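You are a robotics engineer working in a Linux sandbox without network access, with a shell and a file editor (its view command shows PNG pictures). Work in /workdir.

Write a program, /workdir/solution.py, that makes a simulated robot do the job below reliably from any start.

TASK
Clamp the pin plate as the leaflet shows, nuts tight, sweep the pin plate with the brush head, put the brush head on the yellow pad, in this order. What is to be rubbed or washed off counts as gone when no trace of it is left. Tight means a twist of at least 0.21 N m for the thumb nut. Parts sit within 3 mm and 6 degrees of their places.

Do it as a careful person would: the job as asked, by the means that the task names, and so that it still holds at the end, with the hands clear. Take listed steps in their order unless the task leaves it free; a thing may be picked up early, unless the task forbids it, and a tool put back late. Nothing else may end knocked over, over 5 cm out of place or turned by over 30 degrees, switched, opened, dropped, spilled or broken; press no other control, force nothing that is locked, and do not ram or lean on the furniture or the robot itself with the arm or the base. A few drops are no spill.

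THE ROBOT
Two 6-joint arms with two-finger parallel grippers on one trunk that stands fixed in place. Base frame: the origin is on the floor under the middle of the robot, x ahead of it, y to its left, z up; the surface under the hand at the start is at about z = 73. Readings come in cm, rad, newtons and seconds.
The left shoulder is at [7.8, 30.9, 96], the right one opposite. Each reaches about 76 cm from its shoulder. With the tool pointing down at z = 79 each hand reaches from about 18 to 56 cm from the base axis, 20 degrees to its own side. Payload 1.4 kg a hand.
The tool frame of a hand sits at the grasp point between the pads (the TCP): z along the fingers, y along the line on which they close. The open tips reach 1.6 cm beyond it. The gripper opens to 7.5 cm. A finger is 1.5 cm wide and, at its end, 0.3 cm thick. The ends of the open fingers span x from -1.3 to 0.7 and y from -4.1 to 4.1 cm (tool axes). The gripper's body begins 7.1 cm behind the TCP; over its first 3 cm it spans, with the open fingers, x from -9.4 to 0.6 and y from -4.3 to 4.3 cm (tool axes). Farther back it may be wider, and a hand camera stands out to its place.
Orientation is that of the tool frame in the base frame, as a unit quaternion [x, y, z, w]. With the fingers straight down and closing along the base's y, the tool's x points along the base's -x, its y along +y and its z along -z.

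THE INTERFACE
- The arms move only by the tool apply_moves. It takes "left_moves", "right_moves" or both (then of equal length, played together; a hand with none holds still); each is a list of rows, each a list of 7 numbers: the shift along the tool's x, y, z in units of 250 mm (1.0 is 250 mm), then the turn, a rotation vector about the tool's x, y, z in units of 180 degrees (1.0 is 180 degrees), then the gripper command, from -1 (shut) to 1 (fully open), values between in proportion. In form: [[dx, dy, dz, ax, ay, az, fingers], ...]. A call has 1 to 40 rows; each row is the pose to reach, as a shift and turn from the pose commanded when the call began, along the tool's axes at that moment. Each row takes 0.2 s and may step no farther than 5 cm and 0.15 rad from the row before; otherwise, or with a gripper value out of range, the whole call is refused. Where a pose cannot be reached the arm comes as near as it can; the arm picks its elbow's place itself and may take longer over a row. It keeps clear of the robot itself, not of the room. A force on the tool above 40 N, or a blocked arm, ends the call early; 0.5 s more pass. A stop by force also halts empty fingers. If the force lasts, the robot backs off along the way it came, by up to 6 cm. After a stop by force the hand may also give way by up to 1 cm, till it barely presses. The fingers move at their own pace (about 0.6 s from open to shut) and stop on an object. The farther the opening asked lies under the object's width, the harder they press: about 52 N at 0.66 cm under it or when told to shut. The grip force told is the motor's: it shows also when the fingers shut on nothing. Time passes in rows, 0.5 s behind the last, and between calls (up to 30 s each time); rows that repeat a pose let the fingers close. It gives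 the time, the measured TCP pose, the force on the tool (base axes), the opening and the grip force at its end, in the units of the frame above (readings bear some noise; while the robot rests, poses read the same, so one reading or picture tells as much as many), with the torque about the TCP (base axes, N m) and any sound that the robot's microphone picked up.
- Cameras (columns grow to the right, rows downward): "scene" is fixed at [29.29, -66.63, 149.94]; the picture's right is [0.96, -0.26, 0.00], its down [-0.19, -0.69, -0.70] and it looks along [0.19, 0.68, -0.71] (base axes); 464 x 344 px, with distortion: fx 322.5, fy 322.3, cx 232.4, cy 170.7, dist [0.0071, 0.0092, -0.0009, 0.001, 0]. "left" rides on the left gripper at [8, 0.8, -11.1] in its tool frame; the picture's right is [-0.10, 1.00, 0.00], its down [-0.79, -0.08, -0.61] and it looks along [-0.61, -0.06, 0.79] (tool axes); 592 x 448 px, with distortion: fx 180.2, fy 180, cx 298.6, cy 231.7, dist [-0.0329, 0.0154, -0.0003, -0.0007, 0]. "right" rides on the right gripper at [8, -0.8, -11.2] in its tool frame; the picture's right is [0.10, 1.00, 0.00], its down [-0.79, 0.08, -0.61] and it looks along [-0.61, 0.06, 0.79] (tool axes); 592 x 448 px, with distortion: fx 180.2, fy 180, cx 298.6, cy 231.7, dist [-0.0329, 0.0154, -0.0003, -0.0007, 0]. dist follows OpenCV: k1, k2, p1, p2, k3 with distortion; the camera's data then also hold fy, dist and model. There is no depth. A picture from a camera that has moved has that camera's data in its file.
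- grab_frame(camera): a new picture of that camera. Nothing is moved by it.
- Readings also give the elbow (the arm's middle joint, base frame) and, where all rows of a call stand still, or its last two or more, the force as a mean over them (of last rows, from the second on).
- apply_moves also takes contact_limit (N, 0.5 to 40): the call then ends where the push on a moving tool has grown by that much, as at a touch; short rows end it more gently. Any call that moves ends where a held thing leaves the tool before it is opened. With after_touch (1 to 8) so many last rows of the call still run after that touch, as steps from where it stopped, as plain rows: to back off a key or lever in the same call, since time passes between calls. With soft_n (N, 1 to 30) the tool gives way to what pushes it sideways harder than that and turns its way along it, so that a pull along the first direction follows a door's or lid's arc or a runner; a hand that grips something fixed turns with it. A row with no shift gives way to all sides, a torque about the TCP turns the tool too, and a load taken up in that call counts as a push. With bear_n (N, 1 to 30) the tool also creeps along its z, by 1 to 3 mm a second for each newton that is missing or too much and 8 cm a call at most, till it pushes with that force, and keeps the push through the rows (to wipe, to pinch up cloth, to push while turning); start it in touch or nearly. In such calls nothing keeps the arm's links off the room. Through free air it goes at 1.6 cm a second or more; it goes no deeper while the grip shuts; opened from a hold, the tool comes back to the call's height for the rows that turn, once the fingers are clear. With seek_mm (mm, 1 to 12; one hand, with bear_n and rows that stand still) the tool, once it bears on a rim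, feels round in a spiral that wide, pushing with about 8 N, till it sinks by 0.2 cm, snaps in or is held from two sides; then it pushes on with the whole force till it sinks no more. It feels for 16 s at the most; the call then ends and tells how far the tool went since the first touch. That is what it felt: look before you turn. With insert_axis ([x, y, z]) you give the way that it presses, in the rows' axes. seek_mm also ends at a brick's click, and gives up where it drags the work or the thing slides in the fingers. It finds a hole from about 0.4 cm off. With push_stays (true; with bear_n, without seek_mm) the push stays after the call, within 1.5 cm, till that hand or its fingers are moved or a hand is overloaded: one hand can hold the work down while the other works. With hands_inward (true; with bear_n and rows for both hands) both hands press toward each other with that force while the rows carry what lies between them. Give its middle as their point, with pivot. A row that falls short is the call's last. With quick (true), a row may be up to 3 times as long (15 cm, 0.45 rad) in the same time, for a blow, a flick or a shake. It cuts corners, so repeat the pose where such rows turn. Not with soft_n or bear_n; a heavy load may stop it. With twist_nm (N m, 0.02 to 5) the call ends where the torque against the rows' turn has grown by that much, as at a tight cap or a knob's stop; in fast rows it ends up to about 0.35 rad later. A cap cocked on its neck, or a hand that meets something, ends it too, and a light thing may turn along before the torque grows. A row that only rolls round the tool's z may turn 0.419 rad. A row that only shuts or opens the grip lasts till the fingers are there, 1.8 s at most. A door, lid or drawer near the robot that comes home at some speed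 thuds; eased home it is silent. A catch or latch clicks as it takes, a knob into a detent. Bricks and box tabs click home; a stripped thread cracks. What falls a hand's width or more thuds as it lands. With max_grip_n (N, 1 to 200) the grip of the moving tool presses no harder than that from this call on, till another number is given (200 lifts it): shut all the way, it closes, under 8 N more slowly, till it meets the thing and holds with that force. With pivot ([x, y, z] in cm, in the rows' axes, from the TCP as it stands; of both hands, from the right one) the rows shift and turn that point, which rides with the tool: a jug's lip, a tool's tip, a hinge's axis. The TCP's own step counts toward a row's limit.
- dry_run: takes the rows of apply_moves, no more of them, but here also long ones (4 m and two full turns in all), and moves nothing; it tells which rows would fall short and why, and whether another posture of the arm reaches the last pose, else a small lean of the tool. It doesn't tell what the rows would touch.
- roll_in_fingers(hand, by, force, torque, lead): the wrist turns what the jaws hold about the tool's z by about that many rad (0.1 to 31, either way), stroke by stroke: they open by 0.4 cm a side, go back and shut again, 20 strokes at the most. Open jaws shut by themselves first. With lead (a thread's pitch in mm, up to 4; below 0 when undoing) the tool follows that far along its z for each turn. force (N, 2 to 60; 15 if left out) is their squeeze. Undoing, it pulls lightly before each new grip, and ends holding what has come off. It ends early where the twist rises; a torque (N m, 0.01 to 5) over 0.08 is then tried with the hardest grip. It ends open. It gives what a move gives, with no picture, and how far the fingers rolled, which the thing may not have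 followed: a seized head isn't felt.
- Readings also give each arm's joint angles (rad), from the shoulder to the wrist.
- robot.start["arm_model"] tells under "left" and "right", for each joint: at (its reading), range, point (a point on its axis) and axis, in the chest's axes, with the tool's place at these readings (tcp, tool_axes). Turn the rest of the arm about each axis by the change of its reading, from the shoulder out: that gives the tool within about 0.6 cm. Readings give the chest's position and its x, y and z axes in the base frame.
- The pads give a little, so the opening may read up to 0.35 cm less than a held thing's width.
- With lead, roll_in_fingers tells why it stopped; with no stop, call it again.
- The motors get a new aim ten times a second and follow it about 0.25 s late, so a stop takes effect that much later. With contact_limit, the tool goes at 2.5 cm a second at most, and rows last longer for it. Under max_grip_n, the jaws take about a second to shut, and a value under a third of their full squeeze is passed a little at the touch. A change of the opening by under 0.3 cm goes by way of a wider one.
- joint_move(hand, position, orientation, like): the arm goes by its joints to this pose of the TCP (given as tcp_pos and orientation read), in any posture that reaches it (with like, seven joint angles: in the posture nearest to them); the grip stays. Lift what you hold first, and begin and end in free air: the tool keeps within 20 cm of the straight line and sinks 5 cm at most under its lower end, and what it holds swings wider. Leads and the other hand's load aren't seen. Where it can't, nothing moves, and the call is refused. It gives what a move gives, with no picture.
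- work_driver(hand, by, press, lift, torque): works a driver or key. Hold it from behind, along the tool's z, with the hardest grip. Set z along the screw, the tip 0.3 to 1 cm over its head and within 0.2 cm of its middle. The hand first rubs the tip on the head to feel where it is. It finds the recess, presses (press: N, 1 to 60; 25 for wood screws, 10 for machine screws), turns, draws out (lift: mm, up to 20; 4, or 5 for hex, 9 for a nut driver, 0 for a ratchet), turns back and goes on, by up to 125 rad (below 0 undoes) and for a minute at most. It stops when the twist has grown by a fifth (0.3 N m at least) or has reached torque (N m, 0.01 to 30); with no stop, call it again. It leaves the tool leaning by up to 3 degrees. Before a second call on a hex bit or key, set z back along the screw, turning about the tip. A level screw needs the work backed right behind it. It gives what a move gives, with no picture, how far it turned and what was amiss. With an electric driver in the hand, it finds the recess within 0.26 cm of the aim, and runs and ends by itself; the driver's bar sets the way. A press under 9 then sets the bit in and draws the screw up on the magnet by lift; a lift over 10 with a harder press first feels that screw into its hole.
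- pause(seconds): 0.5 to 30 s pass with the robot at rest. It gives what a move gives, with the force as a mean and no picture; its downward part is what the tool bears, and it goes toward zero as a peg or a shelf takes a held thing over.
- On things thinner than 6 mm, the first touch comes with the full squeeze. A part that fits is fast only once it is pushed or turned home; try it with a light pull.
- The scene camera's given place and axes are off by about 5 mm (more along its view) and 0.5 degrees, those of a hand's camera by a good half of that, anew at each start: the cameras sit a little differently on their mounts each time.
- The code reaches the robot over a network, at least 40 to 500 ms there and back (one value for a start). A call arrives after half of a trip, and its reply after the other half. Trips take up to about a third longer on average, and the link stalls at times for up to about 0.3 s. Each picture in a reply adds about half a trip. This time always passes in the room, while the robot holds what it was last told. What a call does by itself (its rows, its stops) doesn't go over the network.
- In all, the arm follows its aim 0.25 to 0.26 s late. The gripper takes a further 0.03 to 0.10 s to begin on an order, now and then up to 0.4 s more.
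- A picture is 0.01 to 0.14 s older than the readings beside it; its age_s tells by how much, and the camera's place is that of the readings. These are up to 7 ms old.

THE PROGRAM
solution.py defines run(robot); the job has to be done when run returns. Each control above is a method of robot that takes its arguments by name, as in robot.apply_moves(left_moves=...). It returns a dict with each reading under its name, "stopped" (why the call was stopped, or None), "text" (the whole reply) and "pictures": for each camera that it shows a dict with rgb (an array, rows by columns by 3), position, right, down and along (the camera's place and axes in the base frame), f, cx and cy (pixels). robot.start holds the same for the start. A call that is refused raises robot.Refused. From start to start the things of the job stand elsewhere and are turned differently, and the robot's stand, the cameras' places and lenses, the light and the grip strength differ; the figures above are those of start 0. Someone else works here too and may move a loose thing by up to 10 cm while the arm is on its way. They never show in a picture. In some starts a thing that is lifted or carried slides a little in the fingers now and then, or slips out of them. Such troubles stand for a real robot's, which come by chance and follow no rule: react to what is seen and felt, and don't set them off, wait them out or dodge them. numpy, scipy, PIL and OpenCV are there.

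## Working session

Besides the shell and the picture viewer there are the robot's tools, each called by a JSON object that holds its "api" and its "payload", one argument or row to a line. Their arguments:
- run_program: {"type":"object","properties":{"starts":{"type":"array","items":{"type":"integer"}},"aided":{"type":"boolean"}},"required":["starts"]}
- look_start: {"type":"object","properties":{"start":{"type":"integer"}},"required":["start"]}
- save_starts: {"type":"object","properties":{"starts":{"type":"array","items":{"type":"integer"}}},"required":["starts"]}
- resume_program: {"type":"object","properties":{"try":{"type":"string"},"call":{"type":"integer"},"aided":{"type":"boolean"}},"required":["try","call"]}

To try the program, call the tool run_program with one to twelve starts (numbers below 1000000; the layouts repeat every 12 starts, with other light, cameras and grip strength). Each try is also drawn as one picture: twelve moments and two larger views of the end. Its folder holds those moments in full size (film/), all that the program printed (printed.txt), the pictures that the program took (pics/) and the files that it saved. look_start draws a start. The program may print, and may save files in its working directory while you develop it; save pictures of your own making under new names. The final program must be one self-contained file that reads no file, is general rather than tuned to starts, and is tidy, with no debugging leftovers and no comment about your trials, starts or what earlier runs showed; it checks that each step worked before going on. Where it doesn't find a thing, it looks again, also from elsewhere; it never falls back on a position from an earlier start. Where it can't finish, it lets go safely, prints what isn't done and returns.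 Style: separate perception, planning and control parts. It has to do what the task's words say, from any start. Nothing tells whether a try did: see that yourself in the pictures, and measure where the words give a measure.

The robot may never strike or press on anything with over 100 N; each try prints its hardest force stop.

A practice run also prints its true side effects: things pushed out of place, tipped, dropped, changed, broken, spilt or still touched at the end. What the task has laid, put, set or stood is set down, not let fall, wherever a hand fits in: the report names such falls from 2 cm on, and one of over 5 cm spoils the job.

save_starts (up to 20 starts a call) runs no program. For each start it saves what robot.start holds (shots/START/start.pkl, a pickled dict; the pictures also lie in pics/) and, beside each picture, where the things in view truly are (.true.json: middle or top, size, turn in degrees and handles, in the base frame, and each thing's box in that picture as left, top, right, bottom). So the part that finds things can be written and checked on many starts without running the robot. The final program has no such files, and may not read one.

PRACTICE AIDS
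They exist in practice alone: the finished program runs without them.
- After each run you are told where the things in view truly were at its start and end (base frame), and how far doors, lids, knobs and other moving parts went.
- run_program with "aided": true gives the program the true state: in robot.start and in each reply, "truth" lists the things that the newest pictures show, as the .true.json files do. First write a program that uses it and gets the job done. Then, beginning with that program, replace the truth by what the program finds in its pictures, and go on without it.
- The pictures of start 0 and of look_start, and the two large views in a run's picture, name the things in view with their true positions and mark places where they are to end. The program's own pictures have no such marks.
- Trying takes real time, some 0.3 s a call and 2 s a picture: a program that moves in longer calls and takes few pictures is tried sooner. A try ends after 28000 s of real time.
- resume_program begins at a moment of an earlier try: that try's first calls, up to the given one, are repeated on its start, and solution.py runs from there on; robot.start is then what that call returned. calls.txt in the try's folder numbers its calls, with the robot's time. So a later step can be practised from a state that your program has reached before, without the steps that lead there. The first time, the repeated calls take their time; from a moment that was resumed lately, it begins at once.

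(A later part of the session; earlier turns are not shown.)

```bash
cd /workdir/dev; ls; wc -l src/*; cat mk.sh
```

```text
a.txt
b.txt
ba.py
ba2.py
base0.py
col.py
cols.pkl
db.pkl
dbg.py
det0.pkl
det1.pkl
det10.pkl
det11.pkl
det2.pkl
det3.pkl
det4.pkl
det5.pkl
det6.pkl
det7.pkl
det8.pkl
det9.pkl
e0.py
e1.py
e2.py
e3.py
e4.py
e5.py
e6.py
e7.py
ed.py
fithand.py
fitparts.py
fitshape.py
fr.py
fr2.py
kerr.py
kerr2.py
kin0.py
leaf.py
lib.py
mk.sh
p1.py
p2.py
phys.py
po.pkl
poses.pkl
sm.py
src
src_bak1
src_bak2
src_bak3
src_bak4
src_bak5
t.py
t1.py
t2.py
tdet.py
tfin.py
thand.py
thand2.py
tins.py
tmem.py
tplan.py
truthdb.py
util.py
vis.py
x.py
    13 src/00_head.py
   103 src/10_geometry.py
    96 src/20_bench.py
    27 src/25_hand.py
    85 src/27_parts.py
    51 src/28_relief.py
    62 src/30_kinematics.py
   340 src/40_view.py
    77 src/42_outline.py
    97 src/44_colour.py
   232 src/46_detect.py
   161 src/50_scene.py
   173 src/55_grips.py
   337 src/60_plan.py
    56 src/62_watch.py
   205 src/70_arm.py
   496 src/80_job.py
  2611 total
#!/bin/bash
# usage: mk.sh [experiment.py [run call]]  -> builds dev/lib.py and solution.py
cd /workdir/dev
cat src/[0-9]*.py | grep -v '#D$' > lib.py
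if [ -n "$1" ]; then cat src/[0-9]*.py dbg.py "$1" > ../solution.py; fi
if [ -n "$2" ]; then python - "$2" "$3" >> ../solution.py <<'PY'
import sys,pickle,glob,zlib,base64
S=pickle.load(open(glob.glob(f'/workdir/runs/{sys.argv[1]}*')[0]+'/log.pkl','rb'))['states']
st=[s for s in S if s['calls']==int(sys.argv[2])]
if not st: sys.exit('states: '+str([(s['calls'],s['kind']) for s in S]))
print('\nSTATE=%r'%base64.b64encode(zlib.compress(pickle.dumps(st[-1]))).decode())
PY
fi
```

```bash
cd /workdir/dev; cat src/00_head* src/10_geometry* src/20_bench* src/25_hand* src/27_parts*
```

```text
"""Clamps the pin plate as the leaflet shows, sweeps it, and puts the brush head on the pad."""

import copy
import functools
import itertools
from dataclasses import dataclass, field

import cv2
import numpy as np
from scipy.spatial import ConvexHull
from scipy.spatial.transform import Rotation
from scipy.stats import qmc

# --------------------------------------------------------------------------------------
# Geometry. Lengths are in cm, angles in rad, poses are 4 x 4 matrices (or stacks of them).
# --------------------------------------------------------------------------------------

UP = np.array([0.0, 0.0, 1.0])


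def first(entry):
    return entry[0]


def unit(vector):
    vector = np.asarray(vector, float)
    return vector / (np.linalg.norm(vector, axis=-1, keepdims=True) + 1e-12)


def length(vector):
    return np.linalg.norm(vector, axis=-1)


def shift(x=0.0, y=0.0, z=0.0):
    x, y, z = np.broadcast_arrays(x, y, z)
    pose = np.tile(np.eye(4), x.shape + (1, 1))
    pose[..., :3, 3] = np.stack([x, y, z], -1)
    return pose


def turn(axis, angle):
    """A turn about the axis "x", "y" or "z"."""
    angle = np.asarray(angle, float)
    i, j = {"x": (1, 2), "y": (2, 0), "z": (0, 1)}[axis]
    pose = np.tile(np.eye(4), angle.shape + (1, 1))
    pose[..., i, i] = pose[..., j, j] = np.cos(angle)
    pose[..., j, i] = np.sin(angle)
    pose[..., i, j] = -np.sin(angle)
    return pose


def make_pose(position, rotation):
    pose = np.eye(4)
    pose[:3, :3], pose[:3, 3] = rotation, position
    return pose


def rotation_of(vector):
    return cv2.Rodrigues(np.array(vector, float))[0]


def vector_of(rotation):
    return Rotation.from_matrix(rotation[..., :3, :3]).as_rotvec()


def vector_between(start, end):
    """The rotation vector that turns one direction into another."""
    axis = np.cross(unit(start), unit(end))
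    return unit(axis) * np.arctan2(length(axis), unit(start) @ unit(end))


def inverse(pose):
    return np.linalg.inv(pose)


def place(pose, points):
    """Points of the pose's own frame, in the outer frame."""
    return np.asarray(points, float) @ np.swapaxes(pose[..., :3, :3], -1, -2) + (
        pose[..., None, :3, 3] if np.ndim(points) > 1 else pose[..., :3, 3])


def nudged(pose, step):
    """The pose shifted by step[:3] and turned about its own origin by step[3:], in outer axes."""
    return make_pose(pose[:3, 3] + step[:3], rotation_of(step[3:]) @ pose[:3, :3])


def step_between(start, end):
    return np.r_[end[:3, 3] - start[:3, 3], vector_of(end[:3, :3] @ start[:3, :3].T)]


def straight_path(start, end, stride, swing):
    """Poses after start up to end, at most stride (cm) and swing (rad) apart."""
    step = step_between(start, end)
    count = int(np.ceil(max(length(step[:3]) / stride, length(step[3:]) / swing, 1e-9)))
    return [nudged(start, step * (k + 1) / count) for k in range(count)]


def tool_turn(heading, lean):
    """The tool with level jaws, its fingers leaning from straight down toward the heading."""
    return turn("z", heading) @ turn("y", np.pi - np.asarray(lean, float))


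def wrapped(angle):
    return (angle + np.pi) % (2 * np.pi) - np.pi


def ring(radius, z, count=24):
    angle = np.arange(count) * 2 * np.pi / count
    return np.c_[radius * np.cos(angle), radius * np.sin(angle), np.full(count, float(z))]


def corners(*ranges):
    """Every combination of one value from each range."""
    return np.array(list(itertools.product(*ranges)), float)


# --------------------------------------------------------------------------------------
# What the workplace looks like. The bench frame has its origin on the table under the
# middle of the fixture base, x away from the robot and y along the base.
# --------------------------------------------------------------------------------------

COLOURS = {
    "mat": (62, 98, 108), "wood": (160, 128, 88), "steel": (140, 143, 142), "shade": (70, 78, 78),
    "white": (200, 202, 190), "pad": (200, 170, 30), "sheet": (48, 100, 68), "hole": (50, 50, 50),
    "ring": (190, 160, 70), "floor": (100, 98, 105), "tray": (70, 70, 72),
}
TABLE_HEIGHT = 73.0
MAT_TOP, BASE_TOP, RACK_TOP = 0.8, 3.8, 2.1
BUTTON_HOLES = [(1.5, 5.8), (-1.5, -5.8)]
PIN_HOLES = [(-1.5, 5.8), (1.5, -5.8)]
STOP_HOLES = [(3.9, 2.8), (3.9, -2.8)]
HEEL_HOLES = [(0.0, 13.4), (0.0, -13.4)]
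STUDS = [(0.0, 10.2), (0.0, -10.2)]
STUD_RADIUS, STUD_TOP = 0.4, 10.2
LEAFLET_WIDTH, TRAY_TOP = 42.0, 3.0
WASHER_STANDS, STAND_RADIUS, STAND_TOP = [(-9.9, -21.0), (-9.9, -26.5)], 0.65, 1.6


@dataclass
class Patch:
    """A level rectangle (half: its two half sizes) or disc (half: its radius) of one colour."""
    colour: str
    around: str
    centre: tuple
    half: object
    top: float
    block: bool = False

    def covers(self, xy):
        offset = np.asarray(xy)[..., :2] - self.centre
        return length(offset) < self.half if np.isscalar(self.half) else (np.abs(offset) < self.half).all(-1)

    def rim(self):
        """Points on the rim and its outward normals there."""
        if np.isscalar(self.half):
            outward = ring(1.0, 0.0, 12)
            return (*self.centre, self.top) + self.half * outward, outward
        points, normals = [], []
        for axis, sign in itertools.product((0, 1), (-1, 1)):
            count = int(np.clip(2 * self.half[1 - axis] / 0.9, 0, 60))
            side = np.zeros((count, 3))
            side[:, axis] = sign * self.half[axis]
            side[:, 1 - axis] = np.linspace(-1, 1, count + 2)[1:-1] * self.half[1 - axis]
            points.append(side + (*self.centre, self.top))
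            normals.append(np.tile(sign * np.eye(3)[axis], (count, 1)))
        return np.vstack(points), np.vstack(normals)


TABLE = Patch("wood", "floor", (17.6, 0.0), (40.0, 70.0), 0.0)
SHEET = Patch("sheet", "wood", (9.45, -12.5), (10.0, 19.95), 0.0)
MAT = Patch("mat", "wood", (-2.53, 0.0), (15.97, 42.02), MAT_TOP - 0.1)
PAD = Patch("pad", "mat", (9.0, 34.5), (3.85, 5.1), MAT_TOP)
BASE = Patch("steel", "mat", (0.0, 0.0), (8.0, 15.2), BASE_TOP, True)
RACKS = [Patch("white", "mat", (-2.5, 29.0), (4.3, 7.3), RACK_TOP, True),
         Patch("white", "mat", (1.7, -23.5), (1.6, 4.1), RACK_TOP, True)]
RACK_HOLES = [(-2.5 + x, 29.0 + y) for x in (-3, 3) for y in (-6, 0, 6)]
POST_RACK_HOLES = [(1.7, -21.0), (1.7, -26.0)]
PATCHES = [
    TABLE, SHEET, MAT, PAD, Patch("white", "mat", (-17.3, 0.0), (0.75, 5.55), MAT_TOP), BASE, *RACKS,
    *[Patch("hole", "steel", (x, 0.0), (0.2, 14.5), BASE_TOP) for x in (-6, -3, 3, 6)],
    *[Patch("ring", "steel", xy, 0.93, BASE_TOP) for xy in PIN_HOLES],
    *[Patch("hole", "steel", xy, 0.34, BASE_TOP) for xy in BUTTON_HOLES + STOP_HOLES],
    *[Patch("hole", "steel", xy, 0.45, BASE_TOP) for xy in HEEL_HOLES],
    *[Patch("hole", "white", xy, 0.38, RACK_TOP) for xy in RACK_HOLES],
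    *[Patch("hole", "white", xy, 0.46, RACK_TOP) for xy in POST_RACK_HOLES],
]
BLOCKS = [patch for patch in PATCHES if patch.block]


def patch_at(xy):
    """Index of the uppermost patch at each place."""
    index = np.zeros(np.shape(xy)[:-1], int)
    for k, patch in enumerate(PATCHES):
        index[patch.covers(xy)] = k
    return index


def bench_edges():
    """Edge points, outward normals, the colours inside and outside, and which edges top a wall."""
    rows = []
    for k, patch in enumerate(PATCHES):
        points, normals = patch.rim()
        keep = (patch_at(points - 0.1 * normals) == k) & ((patch is not TABLE) | (normals[:, 0] < 0))
        beyond = patch_at(points + 0.1 * normals)
        for point, normal, other in zip(points[keep], normals[keep], beyond[keep]):
            around = PATCHES[other].colour if PATCHES[other] is SHEET else patch.around
            rows.append((point, normal, COLOURS[patch.colour], COLOURS[around], patch.block))
    return [np.array(column) for column in zip(*rows)]


BENCH_EDGES = bench_edges()

# The hand, as convex pieces in the tool frame. A finger is given by its cross sections,
# each as z, the range in x, and the range in y counted from its pad.
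FULL_OPENING = 7.5
FINGERTIP = 1.6
CAMERA_MOUNT = {
    "left": make_pose((8.0, 0.8, -11.11), rotation_of(np.radians((-28.45, -31.40, 91.77)))),
    "right": make_pose((8.0, -0.8, -11.11), rotation_of(np.radians((-30.53, -27.76, 81.10)))),
}
FINGER_OUTLINE = [(1.57, (-0.59, 0.59), (0, 0.29)), (-0.41, (-2.17, 0.35), (0, 0.76)),
                  (-5.13, (-6.97, 0.75), (0.43, 2.24))]
FINGER_SOLID = [(FINGERTIP, (-0.65, 0.7), (0, 0.32)), (-0.4, (-2.2, 0.7), (0, 0.75)),
                (-7.1, (-9.2, 0.8), (0, 2.8))]
HAND_BODY = [corners((-9.4, 0.8), (-5.0, 5.0), (-10.1, -7.1)),
             corners((-7.5, -1.3), (-3.1, 3.1), (-21.0, -10.1)),
             corners((-1.3, 9.0), (-1.6, 1.6), (-14.0, -11.6)),
             place(shift(8.0, 0.0, -11.1) @ turn("y", -0.66), corners((-2.2, 2.2), (-3.1, 3.1), (-2.8, 0.2)))]


def finger_pieces(opening, sections=FINGER_SOLID):
    levels = [corners(xs, np.add(ys, opening / 2), [z]) for z, xs, ys in sections]
    return [np.vstack(pair) * (1, sign, 1) for sign in (-1, 1) for pair in zip(levels, levels[1:])]


def hand_pieces(opening):
    return finger_pieces(opening) + HAND_BODY


def cone(low, high, lower, upper=None):
    return np.vstack([ring(lower, low), ring(upper or lower, high)])


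def turned(*segments):
    """Convex pieces of a round part from (low, high, radius[, upper radius]), centred on its length."""
    return [cone(*segment) - UP * segments[-1][1] / 2 for segment in segments]


def slab(long, wide, thick):
    return [corners((-long / 2, long / 2), (-wide / 2, wide / 2), (-thick / 2, thick / 2))]


@dataclass(eq=False)
class Kind:
    """A sort of part. Its frame lies in its middle, with z up as it is fitted and x along a slab.

    tints gives each piece its colour, handle numbers the piece by which it is held, and
    reversible is true where it may be fitted upside down.
    """
    name: str
    count: int
    tints: list
    pieces: list
    handle: int = 0
    round: bool = True
    reversible: bool = False
    mass: float = 0.03

    def __post_init__(self):
        self.tints = self.tints * (len(self.pieces) // len(self.tints))
        self.vertices = np.vstack(self.pieces)
        self.half = self.vertices.max(0)
        self.width = np.ptp(self.pieces[self.handle][:, 1])
        self.radius = length(self.vertices).max()
        self.rim = np.vstack([(piece[:, None] + piece)[np.triu_indices(8)] / 2 if len(piece) == 8 else piece[::2]
                              for piece in self.pieces] + [self.half * UP, -self.half * UP])
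        self.planes = [ConvexHull(piece).equations for piece in self.pieces]
        cloud = (qmc.Halton(3, scramble=False).random(6000) * 2 - 1) * self.half
        self.filling = {tint: cloud[self.contains(cloud, tint)][:100] for tint in self.tints}

    def contains(self, points, tint=None):
        """Which points lie inside the part, or inside its pieces of one tint."""
        return np.any([(points @ planes[:, :3].T + planes[:, 3]).max(1) < 0
                       for planes, own in zip(self.planes, self.tints) if tint in (None, own)], 0)

    def solid(self, pose):
        return [place(pose, piece) for piece in self.pieces]


STEM = 1.25
PEG = ((0, 0.25, 0.2, 0.37), (0.25, STEM, 0.37))
BUTTON = Kind("rest button", 2, ["black"], turned(*PEG, (STEM, 2.4, 0.68)), 2)
PIN = Kind("locating pin", 2, ["brass"], turned(*PEG, (STEM, 2.4, 0.68), (2.4, 3.07, 0.38), (3.07, 3.6, 0.38, 0.15)), 2)
STOP = Kind("stop pin", 2, ["red"], turned(*PEG, (STEM, 3.52, 0.92), (3.52, 3.9, 0.92, 0.73)), 2)
POST = Kind("heel post", 2, ["black"], turned((0, 0.27, 0.31, 0.48), (0.27, STEM, 0.48), (STEM, 4.2, 1.07),
                                              (4.2, 4.7, 0.39), (4.7, 5.0, 0.39, 0.21)), 2)
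SLEEVE = Kind("buffer sleeve", 2, ["green"], turned((0, 2.6, 0.88)), reversible=True)
PLATE = Kind("pin plate", 1, ["slate"], slab(16.0, 5.6, 1.8), round=False, mass=0.4)
STRAP = Kind("strap clamp", 2, ["blue"], slab(7.8, 2.3, 1.2), round=False, reversible=True)
WASHER = Kind("thick washer", 2, ["bright"], turned((0, 0.5, 1.12)), reversible=True)
NUT = Kind("thumb nut", 2, ["brass"], turned((0, 0.9, 0.92), (0.9, 1.6, 1.43)), 1)
BRUSH = Kind("brush head", 1, ["grey", "grey", "collar", "orange", "orange"],
             [corners((-3.1, 3.1), (-1.42, 1.42), (-4.5, 0.0)), cone(0.7, 4.5, 1.35), cone(0.0, 0.7, 1.45),
              corners((-3.5, -3.1), (-1.8, 1.8), (-3.78, 0.25)), corners((3.1, 3.5), (-1.8, 1.8), (-3.78, 0.25))],
             1, round=False, mass=0.1)
KINDS = [BRUSH, PLATE, STRAP, STOP, SLEEVE, POST, NUT, PIN, BUTTON, WASHER]
SOCKETS = {POST: POST_RACK_HOLES + HEEL_HOLES, **dict.fromkeys((BUTTON, PIN, STOP), RACK_HOLES + BUTTON_HOLES + PIN_HOLES + STOP_HOLES)}
PLATE_TOP = BASE_TOP + 2.95
STRAP_STUD_HOLE, STRAP_HEEL_HOLE = (-0.6, 0.0), (2.6, 0.0)


@dataclass(eq=False)
class Part:
    """One part. It is confirmed once it has been doubted and then found again at the same place."""
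    kind: Kind
    pose: np.ndarray
    fitted: bool = False
    confirmed: bool = False

    @property
    def solid(self):
        return self.kind.solid(self.pose)
```

```bash
cd /workdir/dev; cat src/28_* src/30_* src/40_*
```

```text
class Relief:
    """The height of the topmost surface at each place of the bench."""

    CELL = 0.125
    LOW, HIGH = np.array([-32.0, -70.0]), np.array([48.0, 70.0])
    PLACES = np.stack(np.meshgrid(np.arange(LOW[0], HIGH[0], CELL), np.arange(LOW[1], HIGH[1], CELL), indexing="ij"), -1)

    def __init__(self, heights):
        self.heights, self.wider = heights.astype(np.float32), {}

    @classmethod
    def cells(cls, points):
        index = np.rint((points[..., :2] - cls.LOW) / cls.CELL).astype(int)
        return tuple(np.clip(index[..., k], 0, cls.PLACES.shape[k] - 1) for k in (0, 1))

    def at(self, points):
        return self.heights[self.cells(np.asarray(points))]

    def covered_with(self, pieces):
        relief = Relief(self.heights)
        for piece in pieces:
            window = tuple(slice(cells.min(), cells.max() + 1) for cells in self.cells(piece))
            planes = ConvexHull(piece).equations
            rise = np.where(np.abs(planes[:, 2]) < 1e-6, 1e-6, planes[:, 2])
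            limits = -(self.PLACES[window] @ planes[:, :2].T + planes[:, 3]) / rise
            top, bottom = limits[..., rise > 0].min(-1), limits[..., rise < 0].max(-1)
            relief.heights[window] = np.maximum(relief.heights[window], np.where(top > bottom, top, -np.inf))
        return relief

    def widened(self, margin):
        if margin not in self.wider:
            width = 2 * int(round(margin / self.CELL)) + 1
            disc = cv2.getStructuringElement(cv2.MORPH_ELLIPSE, (width, width))
            self.wider[margin] = Relief(cv2.dilate(self.heights, disc))
        return self.wider[margin]

    def gap(self, poses, points):
        """How high above the relief the points of a body stay, at each of its poses."""
        if poses.ndim == 3 and len(poses) > 1 and len(poses) * len(points) > 100000:
            return np.concatenate([self.gap(half, points) for half in np.array_split(poses, 2)])
        placed = place(poses, points)
        return (placed[..., 2] - self.at(placed)).min(-1)


PATCH_MAP = patch_at(Relief.PLACES)
FLOOR = Relief(np.array([MAT_TOP if patch is MAT else patch.top for patch in PATCHES])[PATCH_MAP]).covered_with(
    [cone(0, STAND_TOP, STAND_RADIUS) + (*xy, 0) for xy in WASHER_STANDS])
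NOTHING = Relief(np.full(PATCH_MAP.shape, -20.0))
STUD_SOLIDS = [cone(BASE_TOP, STUD_TOP, STUD_RADIUS) + (*xy, 0) for xy in STUDS]


# --------------------------------------------------------------------------------------
# The arm's geometry: both arms in one convention, in the robot's base frame.
# --------------------------------------------------------------------------------------

SIDES = ("left", "right")
ARM_FOOT = {"left": (6.0, 30.0, 96.0), "right": (6.0, -30.0, 96.0)}
ARM_LINKS = [("z", (0, 0, 0)), ("y", (2.0, 0, 0)), ("y", (0, 0, 26.4)), ("y", (-6.0, 0, 24.5)),
             ("x", (0, 0, 7.4)), ("z", (0, 0, 0))]
WRIST_TO_TCP = np.array([4.4, 0.0, 16.63])
JOINT_LOW = np.array([-1.6, -1.53, 0.42, -1.53, -1.53, -2.05])
JOINT_HIGH = np.array([1.6, 2.05, 3.05, 1.53, 1.53, 2.05])


def joint_frames(side, joints):
    """The frames of the six joints, followed by that of the tool."""
    frames = [shift(*ARM_FOOT[side])]
    for k, (axis, offset) in enumerate(ARM_LINKS):
        frames.append(frames[-1] @ shift(*offset) @ turn(axis, joints[..., k]))
    return frames[1:] + [frames[-1] @ shift(*WRIST_TO_TCP)]


def joints_for(side, tool):
    """Joint angles for tool poses. The arm is stretched toward a pose that lies too far."""
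    wrist = tool[..., :3, 3] - tool[..., :3, :3] @ WRIST_TO_TCP - ARM_FOOT[side]
    heading = np.arctan2(wrist[..., 1], wrist[..., 0])
    local = turn("z", -heading) @ tool
    pitch = np.arctan2(local[..., 0, 2], local[..., 2, 2]) % (2 * np.pi)
    yaw = -np.arcsin(np.clip(local[..., 1, 2], -1, 1))
    roll = np.arctan2(local[..., 1, 0], local[..., 1, 1])
    (out, _, _), (_, _, upper), (back, _, ahead), (_, _, short) = (link[1] for link in ARM_LINKS[1:5])
    fore = np.hypot(back, ahead)
    u = length(wrist[..., :2]) - out - short * np.sin(pitch)
    v = wrist[..., 2] - short * np.cos(pitch)
    cosine = (u * u + v * v - upper ** 2 - fore ** 2) / (2 * upper * fore)
    bend = np.arccos(np.clip(cosine, -1, 1))
    shoulder = np.arctan2(u, v) - np.arctan2(fore * np.sin(bend), upper + fore * np.cos(bend))
    elbow = bend + np.arctan2(-back, ahead)
    return np.stack([heading, shoulder, elbow, pitch - shoulder - elbow, yaw, roll], -1)


def slack_of(joints):
    """By how much (rad) joint angles stay inside their ranges."""
    return np.minimum(joints - JOINT_LOW, JOINT_HIGH - joints).min(-1)


def joint_axes(frames):
    """Directions of the joints' axes and points on them."""
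    axes = [frame[..., :3, "xyz".index(link[0])] for frame, link in zip(frames, ARM_LINKS)]
    return np.stack(axes, -2), np.stack([frame[..., :3, 3] for frame in frames[:6]], -2)


def gravity_torques(frames, load):
    """Torques (N m) that the arm's weight and a load (kg) at the TCP put on the joints."""
    axes, points = joint_axes(frames)
    _, shoulder, elbow, wrist, hand, _ = np.moveaxis(points, -2, 0)
    masses = [(1.3, (shoulder + elbow) / 2, 2), (1.2, (elbow + wrist) / 2, 3), (0.4, hand, 4),
              (0.9, place(frames[6], (-4.4, 0, -10)), 6), (load, frames[6][..., :3, 3], 6)]
    sideways = np.cross(axes, UP)
    return sum(0.0981 * mass * ((centre[..., None, :] - points) * sideways).sum(-1) * (np.arange(6) < carriers)
               for mass, centre, carriers in masses)


# --------------------------------------------------------------------------------------
# Perception: pictures, edges, and where the camera is on the bench.
# --------------------------------------------------------------------------------------

EDGE_NOISE = 0.5


class View:
    """One picture, with its lens and the camera's pose."""

    def __init__(self, picture, pose=None):
        self.image = cv2.GaussianBlur(np.asarray(picture["rgb"], np.float32), (0, 0), 0.5)
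        self.size = np.array(self.image.shape[1::-1])
        self.focal = np.array([picture["f"], picture.get("fy", picture["f"])])
        self.centre = np.array([picture["cx"], picture["cy"]])
        self.lens = picture.get("dist", (0.0,) * 5)
        axes = np.array([picture["right"], picture["down"], picture["along"]], float).T
        self.pose = make_pose(picture["position"], axes) if pose is None else pose
        self.covered = np.zeros(self.image.shape[:2], np.uint8)
        self.backdrop = []

    @property
    def eye(self):
        return self.pose[:3, 3]

    def colours(self):
        return Colours(self)

    def project(self, points):
        """Pixels of points; those behind the camera land far outside the picture."""
        local = (points - self.eye) @ self.pose[:3, :3]
        flat = local[..., :2] / np.maximum(local[..., 2:], 0.05)
        flat /= np.maximum(length(flat)[..., None] / 6, 1)
        x, y = flat[..., 0], flat[..., 1]
        k1, k2, p1, p2, _ = self.lens
        r2 = np.minimum(x * x + y * y, 6.0)
        gain = 1 + k1 * r2 + k2 * r2 * r2
        bent = [x * gain + 2 * p1 * x * y + p2 * (r2 + 2 * x * x),
                y * gain + 2 * p2 * x * y + p1 * (r2 + 2 * y * y)]
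        return np.stack(bent, -1) * self.focal + self.centre

    def sample(self, image, pixels, mode=cv2.INTER_LINEAR):
        flat = np.asarray(pixels, np.float32).reshape(-1, 2)
        padded = np.zeros(((len(flat) // 1024 + 1) * 1024, 2), np.float32)
        padded[:len(flat)] = flat
        values = cv2.remap(image, padded.reshape(-1, 1024, 2), None, mode, borderMode=cv2.BORDER_REPLICATE)
        return values.reshape(len(padded), -1)[:len(flat)].reshape(np.shape(pixels)[:-1] + image.shape[2:])

    def mask(self, pieces, margin):
        """The pixels that convex pieces cover, widened by a margin."""
        mask = np.zeros(self.image.shape[:2], np.uint8)
        for piece in pieces:
            if ((piece - self.eye) @ self.pose[:3, 2]).max() > 0.5:
                hull = cv2.convexHull(self.project(piece).astype(np.float32))
                cv2.fillConvexPoly(mask, np.round(hull * 8).astype(np.int32), 1, shift=3)
        return cv2.dilate(mask, np.ones((2 * margin + 1,) * 2, np.uint8))

    def shows(self, points, covered):
        """Which points lie in the picture, outside a mask, and not behind the base or a rack."""
        pixels = self.project(points)
        seen = ((pixels > 2) & (pixels < self.size - 3)).all(-1)
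        seen &= self.sample(covered, pixels, cv2.INTER_NEAREST) == 0
        toward = self.eye - points + 1e-9
        for block in BLOCKS:
            low = (np.r_[np.subtract(block.centre, block.half) + 0.05, 0] - points) / toward
            high = (np.r_[np.add(block.centre, block.half) - 0.05, block.top - 0.05] - points) / toward
            enter, leave = np.minimum(low, high).max(-1), np.maximum(low, high).min(-1)
            seen &= (enter > leave) | (leave < 0) | (enter > 1)
        return seen

    def gradients(self, points, normals):
        """How far each point's pixel moves along its normal for each cm that the point moves."""
        moved = self.project(points[:, None] + 0.001 * np.eye(3)) - self.project(points)[:, None]
        return (moved * normals[:, None]).sum(-1) / 0.001


@dataclass
class Edges:
    """Model points, each matched with an edge in a view."""
    view: View
    points: np.ndarray
    normals: np.ndarray
    pixels: np.ndarray
    sought: int

    def misses(self, points):
        return ((self.pixels - self.view.project(points)) * self.normals).sum(1)

    def equations(self, points, origin, width):
        """Robust normal equations for a step (shift, turn about origin) of the points."""
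        misses = self.misses(points)
        slopes = self.view.gradients(points, self.normals)
        slopes = np.c_[slopes, np.cross(points - origin, slopes)]
        weights = 1 / (1 + (misses / width) ** 2) ** 2 / max(EDGE_NOISE, width / 2) ** 2
        return slopes.T @ (slopes * weights[:, None]), slopes.T @ (weights * misses)


def find_edges(view, image, points, normals, mix, reach, least):
    """Looks along each normal for the steepest fall of image * mix, which is 1 across a full edge."""
    pixels = view.project(points)
    steps = np.arange(-reach - 1, reach + 1.1, 0.5)
    across = normals[:, ::-1] * (1, -1)
    grid = (pixels[:, None, None] + steps[:, None, None] * normals[:, None, None]
            + np.array([-0.8, 0.0, 0.8])[:, None] * across[:, None, None])
    values = view.sample(image, grid, cv2.INTER_CUBIC).reshape(grid.shape[:3] + (mix.shape[1],))
    profile = (values.mean(2) * mix[:, None]).sum(2)
    fall, steps = profile[:, :-2] - profile[:, 2:], steps[1:-1]
    best = np.argmax(fall[:, 1:-1] * np.exp(-0.5 * (steps[1:-1] / reach) ** 2), 1) + 1
    before, peak, after = (fall[np.arange(len(fall)), best + k] for k in (-1, 0, 1))
    offset = steps[best] + 0.25 * np.clip((before - after) / np.minimum(before - 2 * peak + after, -1e-6), -1, 1)
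    found = (peak > least) & (peak >= before) & (peak >= after)
    return Edges(view, points[found], normals[found], (pixels + offset[:, None] * normals)[found], len(points))


def colour_mix(inside, outside):
    """Channel weights that tell two colours apart, relying more on hue than on brightness."""
    level = (inside + outside) / 2 + 10.0
    contrast = (inside - outside) / level
    mix = contrast - 0.7 * contrast.mean(-1, keepdims=True)
    return mix / level / ((mix * contrast).sum(-1, keepdims=True) + 1e-3)


def image_normals(view, points, tangents):
    along = unit(view.project(points + 0.01 * tangents) - view.project(points))
    return along[:, ::-1] * (-1, 1)


def match_bench(view, covered, reach):
    points, outward, inside, outside, walled = BENCH_EDGES
    wall_seen = walled & (((view.eye - points) * outward).sum(1) > 0)
    outside = np.where(wall_seen[:, None], COLOURS["shade"], outside)
    use = view.shows(points, covered)
    if reach > 4:
        use &= inside.sum(1) != sum(COLOURS["hole"])
    normals = image_normals(view, points[use], np.cross(UP, outward[use]))
    return find_edges(view, view.image, points[use], normals, colour_mix(inside[use], outside[use]), reach, 0.08)


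def track_bench(view, covered, expected, spread, reaches):
    """Moves the view's pose till the bench's edges fit. Returns the share that fit and their information."""
    prior = np.linalg.inv(spread)
    for reach in reaches:
        edges = match_bench(view, covered, reach)
        for width in 0.6 * reach / np.array([1.0, 1.5, 2.0]):
            information, pull = edges.equations(edges.points, view.eye, max(width, 0.5))
            step = np.linalg.solve(information + prior, prior @ step_between(view.pose, expected) - pull)
            view.pose = nudged(view.pose, step)
    fitting = (np.abs(edges.misses(edges.points)) < 1).sum()
    return fitting / max(edges.sought, 100), information


def locate_bench(views):
    """The bench frame in the robot's frame, from the blue and yellow hues of views placed in the latter."""
    def hue(colour):
        return np.clip(np.log((colour[..., 2] + 8.0) / (colour[..., 0] + 8.0)), -0.9, 0.7).astype(np.float32)

    def grid(xs, ys):
        return np.stack(np.meshgrid(np.arange(*xs, 0.5), np.arange(*ys, 0.5), indexing="ij"), -1)

    cells = grid((10, 90), (-80, 80))
    cells = np.dstack([cells, np.full(cells.shape[:2], TABLE_HEIGHT + MAT_TOP)])
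    hues = np.array([hue(np.array(COLOURS[patch.colour])) for patch in PATCHES])
    best = (-np.inf, None)
    overheads = []
    for view in views:
        pixels = view.project(cells)
        seen = ((pixels > 0) & (pixels < view.size - 1)).all(-1) & (view.sample(view.covered, pixels) == 0)
        seen_hue = hue(view.sample(view.image, pixels))
        overheads.append((seen_hue - np.mean(seen_hue[seen])) * seen)
    overhead = np.sum(overheads, 0).astype(np.float32)
    for yaw in np.radians(np.arange(-30, 31, 2)):
        model = hues[patch_at(grid((-22, 22), (-48, 48)) @ turn("z", yaw)[:2, :2])]
        _, score, _, (column, row) = cv2.minMaxLoc(cv2.matchTemplate(overhead, model, cv2.TM_CCOEFF_NORMED))
        if score > best[0]:
            best = (score, shift(*(cells[row, column, :2] + (22, 48)), TABLE_HEIGHT) @ turn("z", yaw))
    return best[1]


class ArmModel:
    """A Kalman filter for where an arm truly is on the bench, given what its motors read.

    It holds the base's place, the joints' zero errors, their sag under load, what is left over
    near the last posture seen, and the camera's place on its mount.
    """

    BASE, ZERO, SAG, NEAR, MOUNT = (slice(6 * k, 6 * k + 6) for k in range(5))
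    NEAR_SPREAD = np.radians([0.06, 0.06, 0.08, 0.12, 0.15, 0.15])

    def __init__(self, side, bench):
        self.side, self.base, self.load = side, inverse(bench), 0.0
        self.anchor, self.calibrations = np.zeros(6), 0
        self.state = np.zeros(30)
        self.state[self.SAG] = np.radians([0, 0.04, 0.15, 0.6, 1.7, 0])
        self.spread = np.diag(np.r_[1.5, 1.5, 0.7, 0.015, 0.015, 0.03, [0.03] * 6,
                                    np.radians([0.01, 0.1, 0.2, 0.5, 0.8, 0.01]), self.NEAR_SPREAD,
                                    [0.16] * 3, [0.005] * 3] ** 2)
        along = np.r_[CAMERA_MOUNT[side][:3, 2], 0, 0, 0]
        self.spread[self.MOUNT, self.MOUNT] += 0.35 ** 2 * np.outer(along, along)

    def nearness(self, joints):
        return np.exp(-0.5 * np.sum((joints - self.anchor) ** 2, -1, keepdims=True) / 0.45 ** 2)

    def torques(self, joints):
        return gravity_torques(joint_frames(self.side, joints), self.load)

    def joint_errors(self, joints):
        return (self.state[self.ZERO] + self.state[self.SAG] * self.torques(joints)
                + self.state[self.NEAR] * self.nearness(joints))

    def placed_base(self):
        foot = shift(*ARM_FOOT[self.side])
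        return nudged(self.base @ foot, self.state[self.BASE]) @ inverse(foot)

    def shoulder(self):
        return place(self.placed_base(), ARM_FOOT[self.side])

    def mount(self):
        return nudged(CAMERA_MOUNT[self.side], self.state[self.MOUNT])

    def frames(self, joints):
        """The true joint and tool frames on the bench when the motors read these angles."""
        base = self.placed_base()
        return [base @ frame for frame in joint_frames(self.side, joints + self.joint_errors(joints))]

    def tool(self, reading):
        return self.frames(joints_for(self.side, reading))[6]

    def joints_at(self, tool, rounds=3):
        """What the motors read when the tool truly has a pose on the bench."""
        true = joints_for(self.side, inverse(self.placed_base()) @ tool)
        joints = true - self.joint_errors(self.anchor)
        for _ in range(rounds):
            joints = true - self.joint_errors(joints)
        return joints

    def joints_near(self, tools):
        """Joint readings for a row of tool poses. Where one is out of reach, its height is kept before all else."""
        low, high, weights = JOINT_LOW + 0.025, JOINT_HIGH - 0.025, np.array([1, 1, 3, 15, 15, 15])
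        joints = self.joints_at(tools, rounds=2)
        beyond, joints = slack_of(joints) < 0.025, np.clip(joints, low, high)
        for _ in range(10 if beyond.any() else 0):
            near, frames = joints[beyond], self.frames(joints[beyond])
            (axes, points), tcp = joint_axes(frames), frames[6][:, :3, 3]
            miss = np.c_[tools[beyond, :3, 3] - tcp, vector_of(tools[beyond] @ inverse(frames[6]))] * weights
            slopes = np.concatenate([np.cross(axes, tcp[:, None] - points), axes], -1) * weights
            push = (slopes * miss[:, None]).sum(-1)
            free = np.where(push < 0, near > low, near < high)
            slopes = slopes * free[..., None]
            step = np.linalg.solve(slopes @ np.swapaxes(slopes, 1, 2) + 30 * np.eye(6), (push * free)[..., None])
            joints[beyond] = np.clip(near + step[..., 0], low, high)
        return joints

    def reading_for(self, tool):
        return joint_frames(self.side, self.joints_at(tool))[6]

    def expect(self, reading):
        """The camera's pose at a reading, its covariance, and its slopes by the state."""
        joints = joints_for(self.side, reading)
        kept = np.ones(30)
        kept[self.NEAR] = self.nearness(joints)
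        self.anchor, self.state = joints, self.state * kept
        self.spread *= np.outer(kept, kept)
        self.spread[self.NEAR, self.NEAR] += np.diag((1.1 - kept[self.NEAR] ** 2) * self.NEAR_SPREAD ** 2)
        frames, torques = self.frames(joints), self.torques(joints)
        camera = frames[6] @ self.mount()
        axes, points = joint_axes(frames)
        by_joint = np.r_[np.cross(axes, camera[:3, 3] - points).T, axes.T]
        by_base = np.eye(6)
        by_base[:3, 3:] = np.cross(np.eye(3), camera[:3, 3] - points[0]).T
        slopes = np.c_[by_base, by_joint, by_joint * torques, by_joint, np.kron(np.eye(2), frames[6][:3, :3])]
        return camera, slopes @ self.spread @ slopes.T, slopes

    def learn(self, slopes, step, information):
        """Takes in a fitted step of a quantity with these slopes, and the information behind the fit."""
        spread = slopes @ self.spread @ slopes.T
        gain = self.spread @ slopes.T
        self.state = self.state + gain @ np.linalg.solve(spread, step)
        self.spread = self.spread - gain @ information @ np.linalg.solve(np.eye(6) + spread @ information, gain.T)
        self.spread = (self.spread + self.spread.T) / 2

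    def calibrate(self, view, opening):
        """Learns where the camera sits on its mount from the outline of the empty fingers."""
        expected = view.pose = self.mount()
        prior = np.linalg.inv(self.spread[self.MOUNT, self.MOUNT])
        light = np.log(view.image.sum(2) + 20)
        for reach in (12, 4, 3, 2, 1.5, 1.5):
            points, normals = silhouette(view, finger_pieces(opening, FINGER_OUTLINE), 2.0)
            points, normals = points[points[:, 2] > -4.5], normals[points[:, 2] > -4.5]
            pixels = view.project(points)
            if reach > 4:
                shifts = np.array(list(itertools.product(range(-reach, reach + 1), repeat=2)))
                rise = (view.sample(light, pixels + shifts[:, None] + 1.5 * normals)
                        - view.sample(light, pixels + shifts[:, None] - 1.5 * normals))
                best = shifts[np.clip(rise, -0.5, 0.5).mean(1).argmax()]
                view.pose = view.pose @ shift(*(-best * length(view.eye) / view.focal))
                continue
            inside = np.median(view.sample(view.image, pixels - 4 * normals), 0).sum()
            outside = view.sample(view.image, pixels + (reach + 1) * normals).sum(1)
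            clear = outside > 1.6 * inside
            mix = np.ones(3) / (inside - outside[clear, None])
            edges = find_edges(view, view.image, points[clear], normals[clear], mix, reach, 0.12)
            for _ in range(2):
                information, pull = edges.equations(edges.points, view.eye, 0.4 * reach)
                pull = prior @ step_between(view.pose, expected) - pull
                view.pose = nudged(view.pose, np.linalg.solve(information + prior, pull))
        if (np.abs(edges.misses(edges.points)) < 0.6).sum() > 0.5 * len(points):
            self.learn(np.eye(30)[self.MOUNT], step_between(expected, view.pose), information)
            self.calibrations += 1

    def register(self, view, reading, clutter):
        """Gives the view its true pose and learns from it. Tells whether the bench was recognised."""
        expected, spread, slopes = self.expect(reading)
        view.pose = expected
        covered = view.covered | view.mask(clutter, 2)
        doubt = 2.5 * view.focal[0] * np.sqrt(np.trace(spread[:3, :3]) / 20 ** 2 + np.trace(spread[3:, 3:]))
        tries = [(np.zeros(6), min(doubt, 20))] + [(np.zeros(6), 20)]
        tries += [(np.r_[0, 0, 0, 0.06 * sign * axis], 14) for axis in np.eye(3) for sign in (-1, 1)]
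        best = (0.0, expected, None)
        for start, reach in tries:
            view.pose = nudged(expected, start)
            reaches = [r for r in (20, 14, 9, 6) if r <= reach] + [4, 2.5, 1.5]
            share, information = track_bench(view, covered, expected, spread, reaches)
            best = max(best, (share, view.pose, information), key=lambda entry: entry[0])
            if best[0] > 0.6:
                break
        share, pose, information = best
        view.share = share  #D
        view.pose, step = expected, step_between(expected, pose)
        if share < 0.3:
            return False
        if step @ np.linalg.solve(np.eye(6) + information @ spread, information @ step) > 11 ** 2:
            note("   surprise", round(share, 2), step=step)  #D
            self.spread[self.NEAR, self.NEAR] += np.diag(2 * self.NEAR_SPREAD ** 2)
            return False
        view.pose = pose
        self.learn(slopes, step, information)
        return True
```

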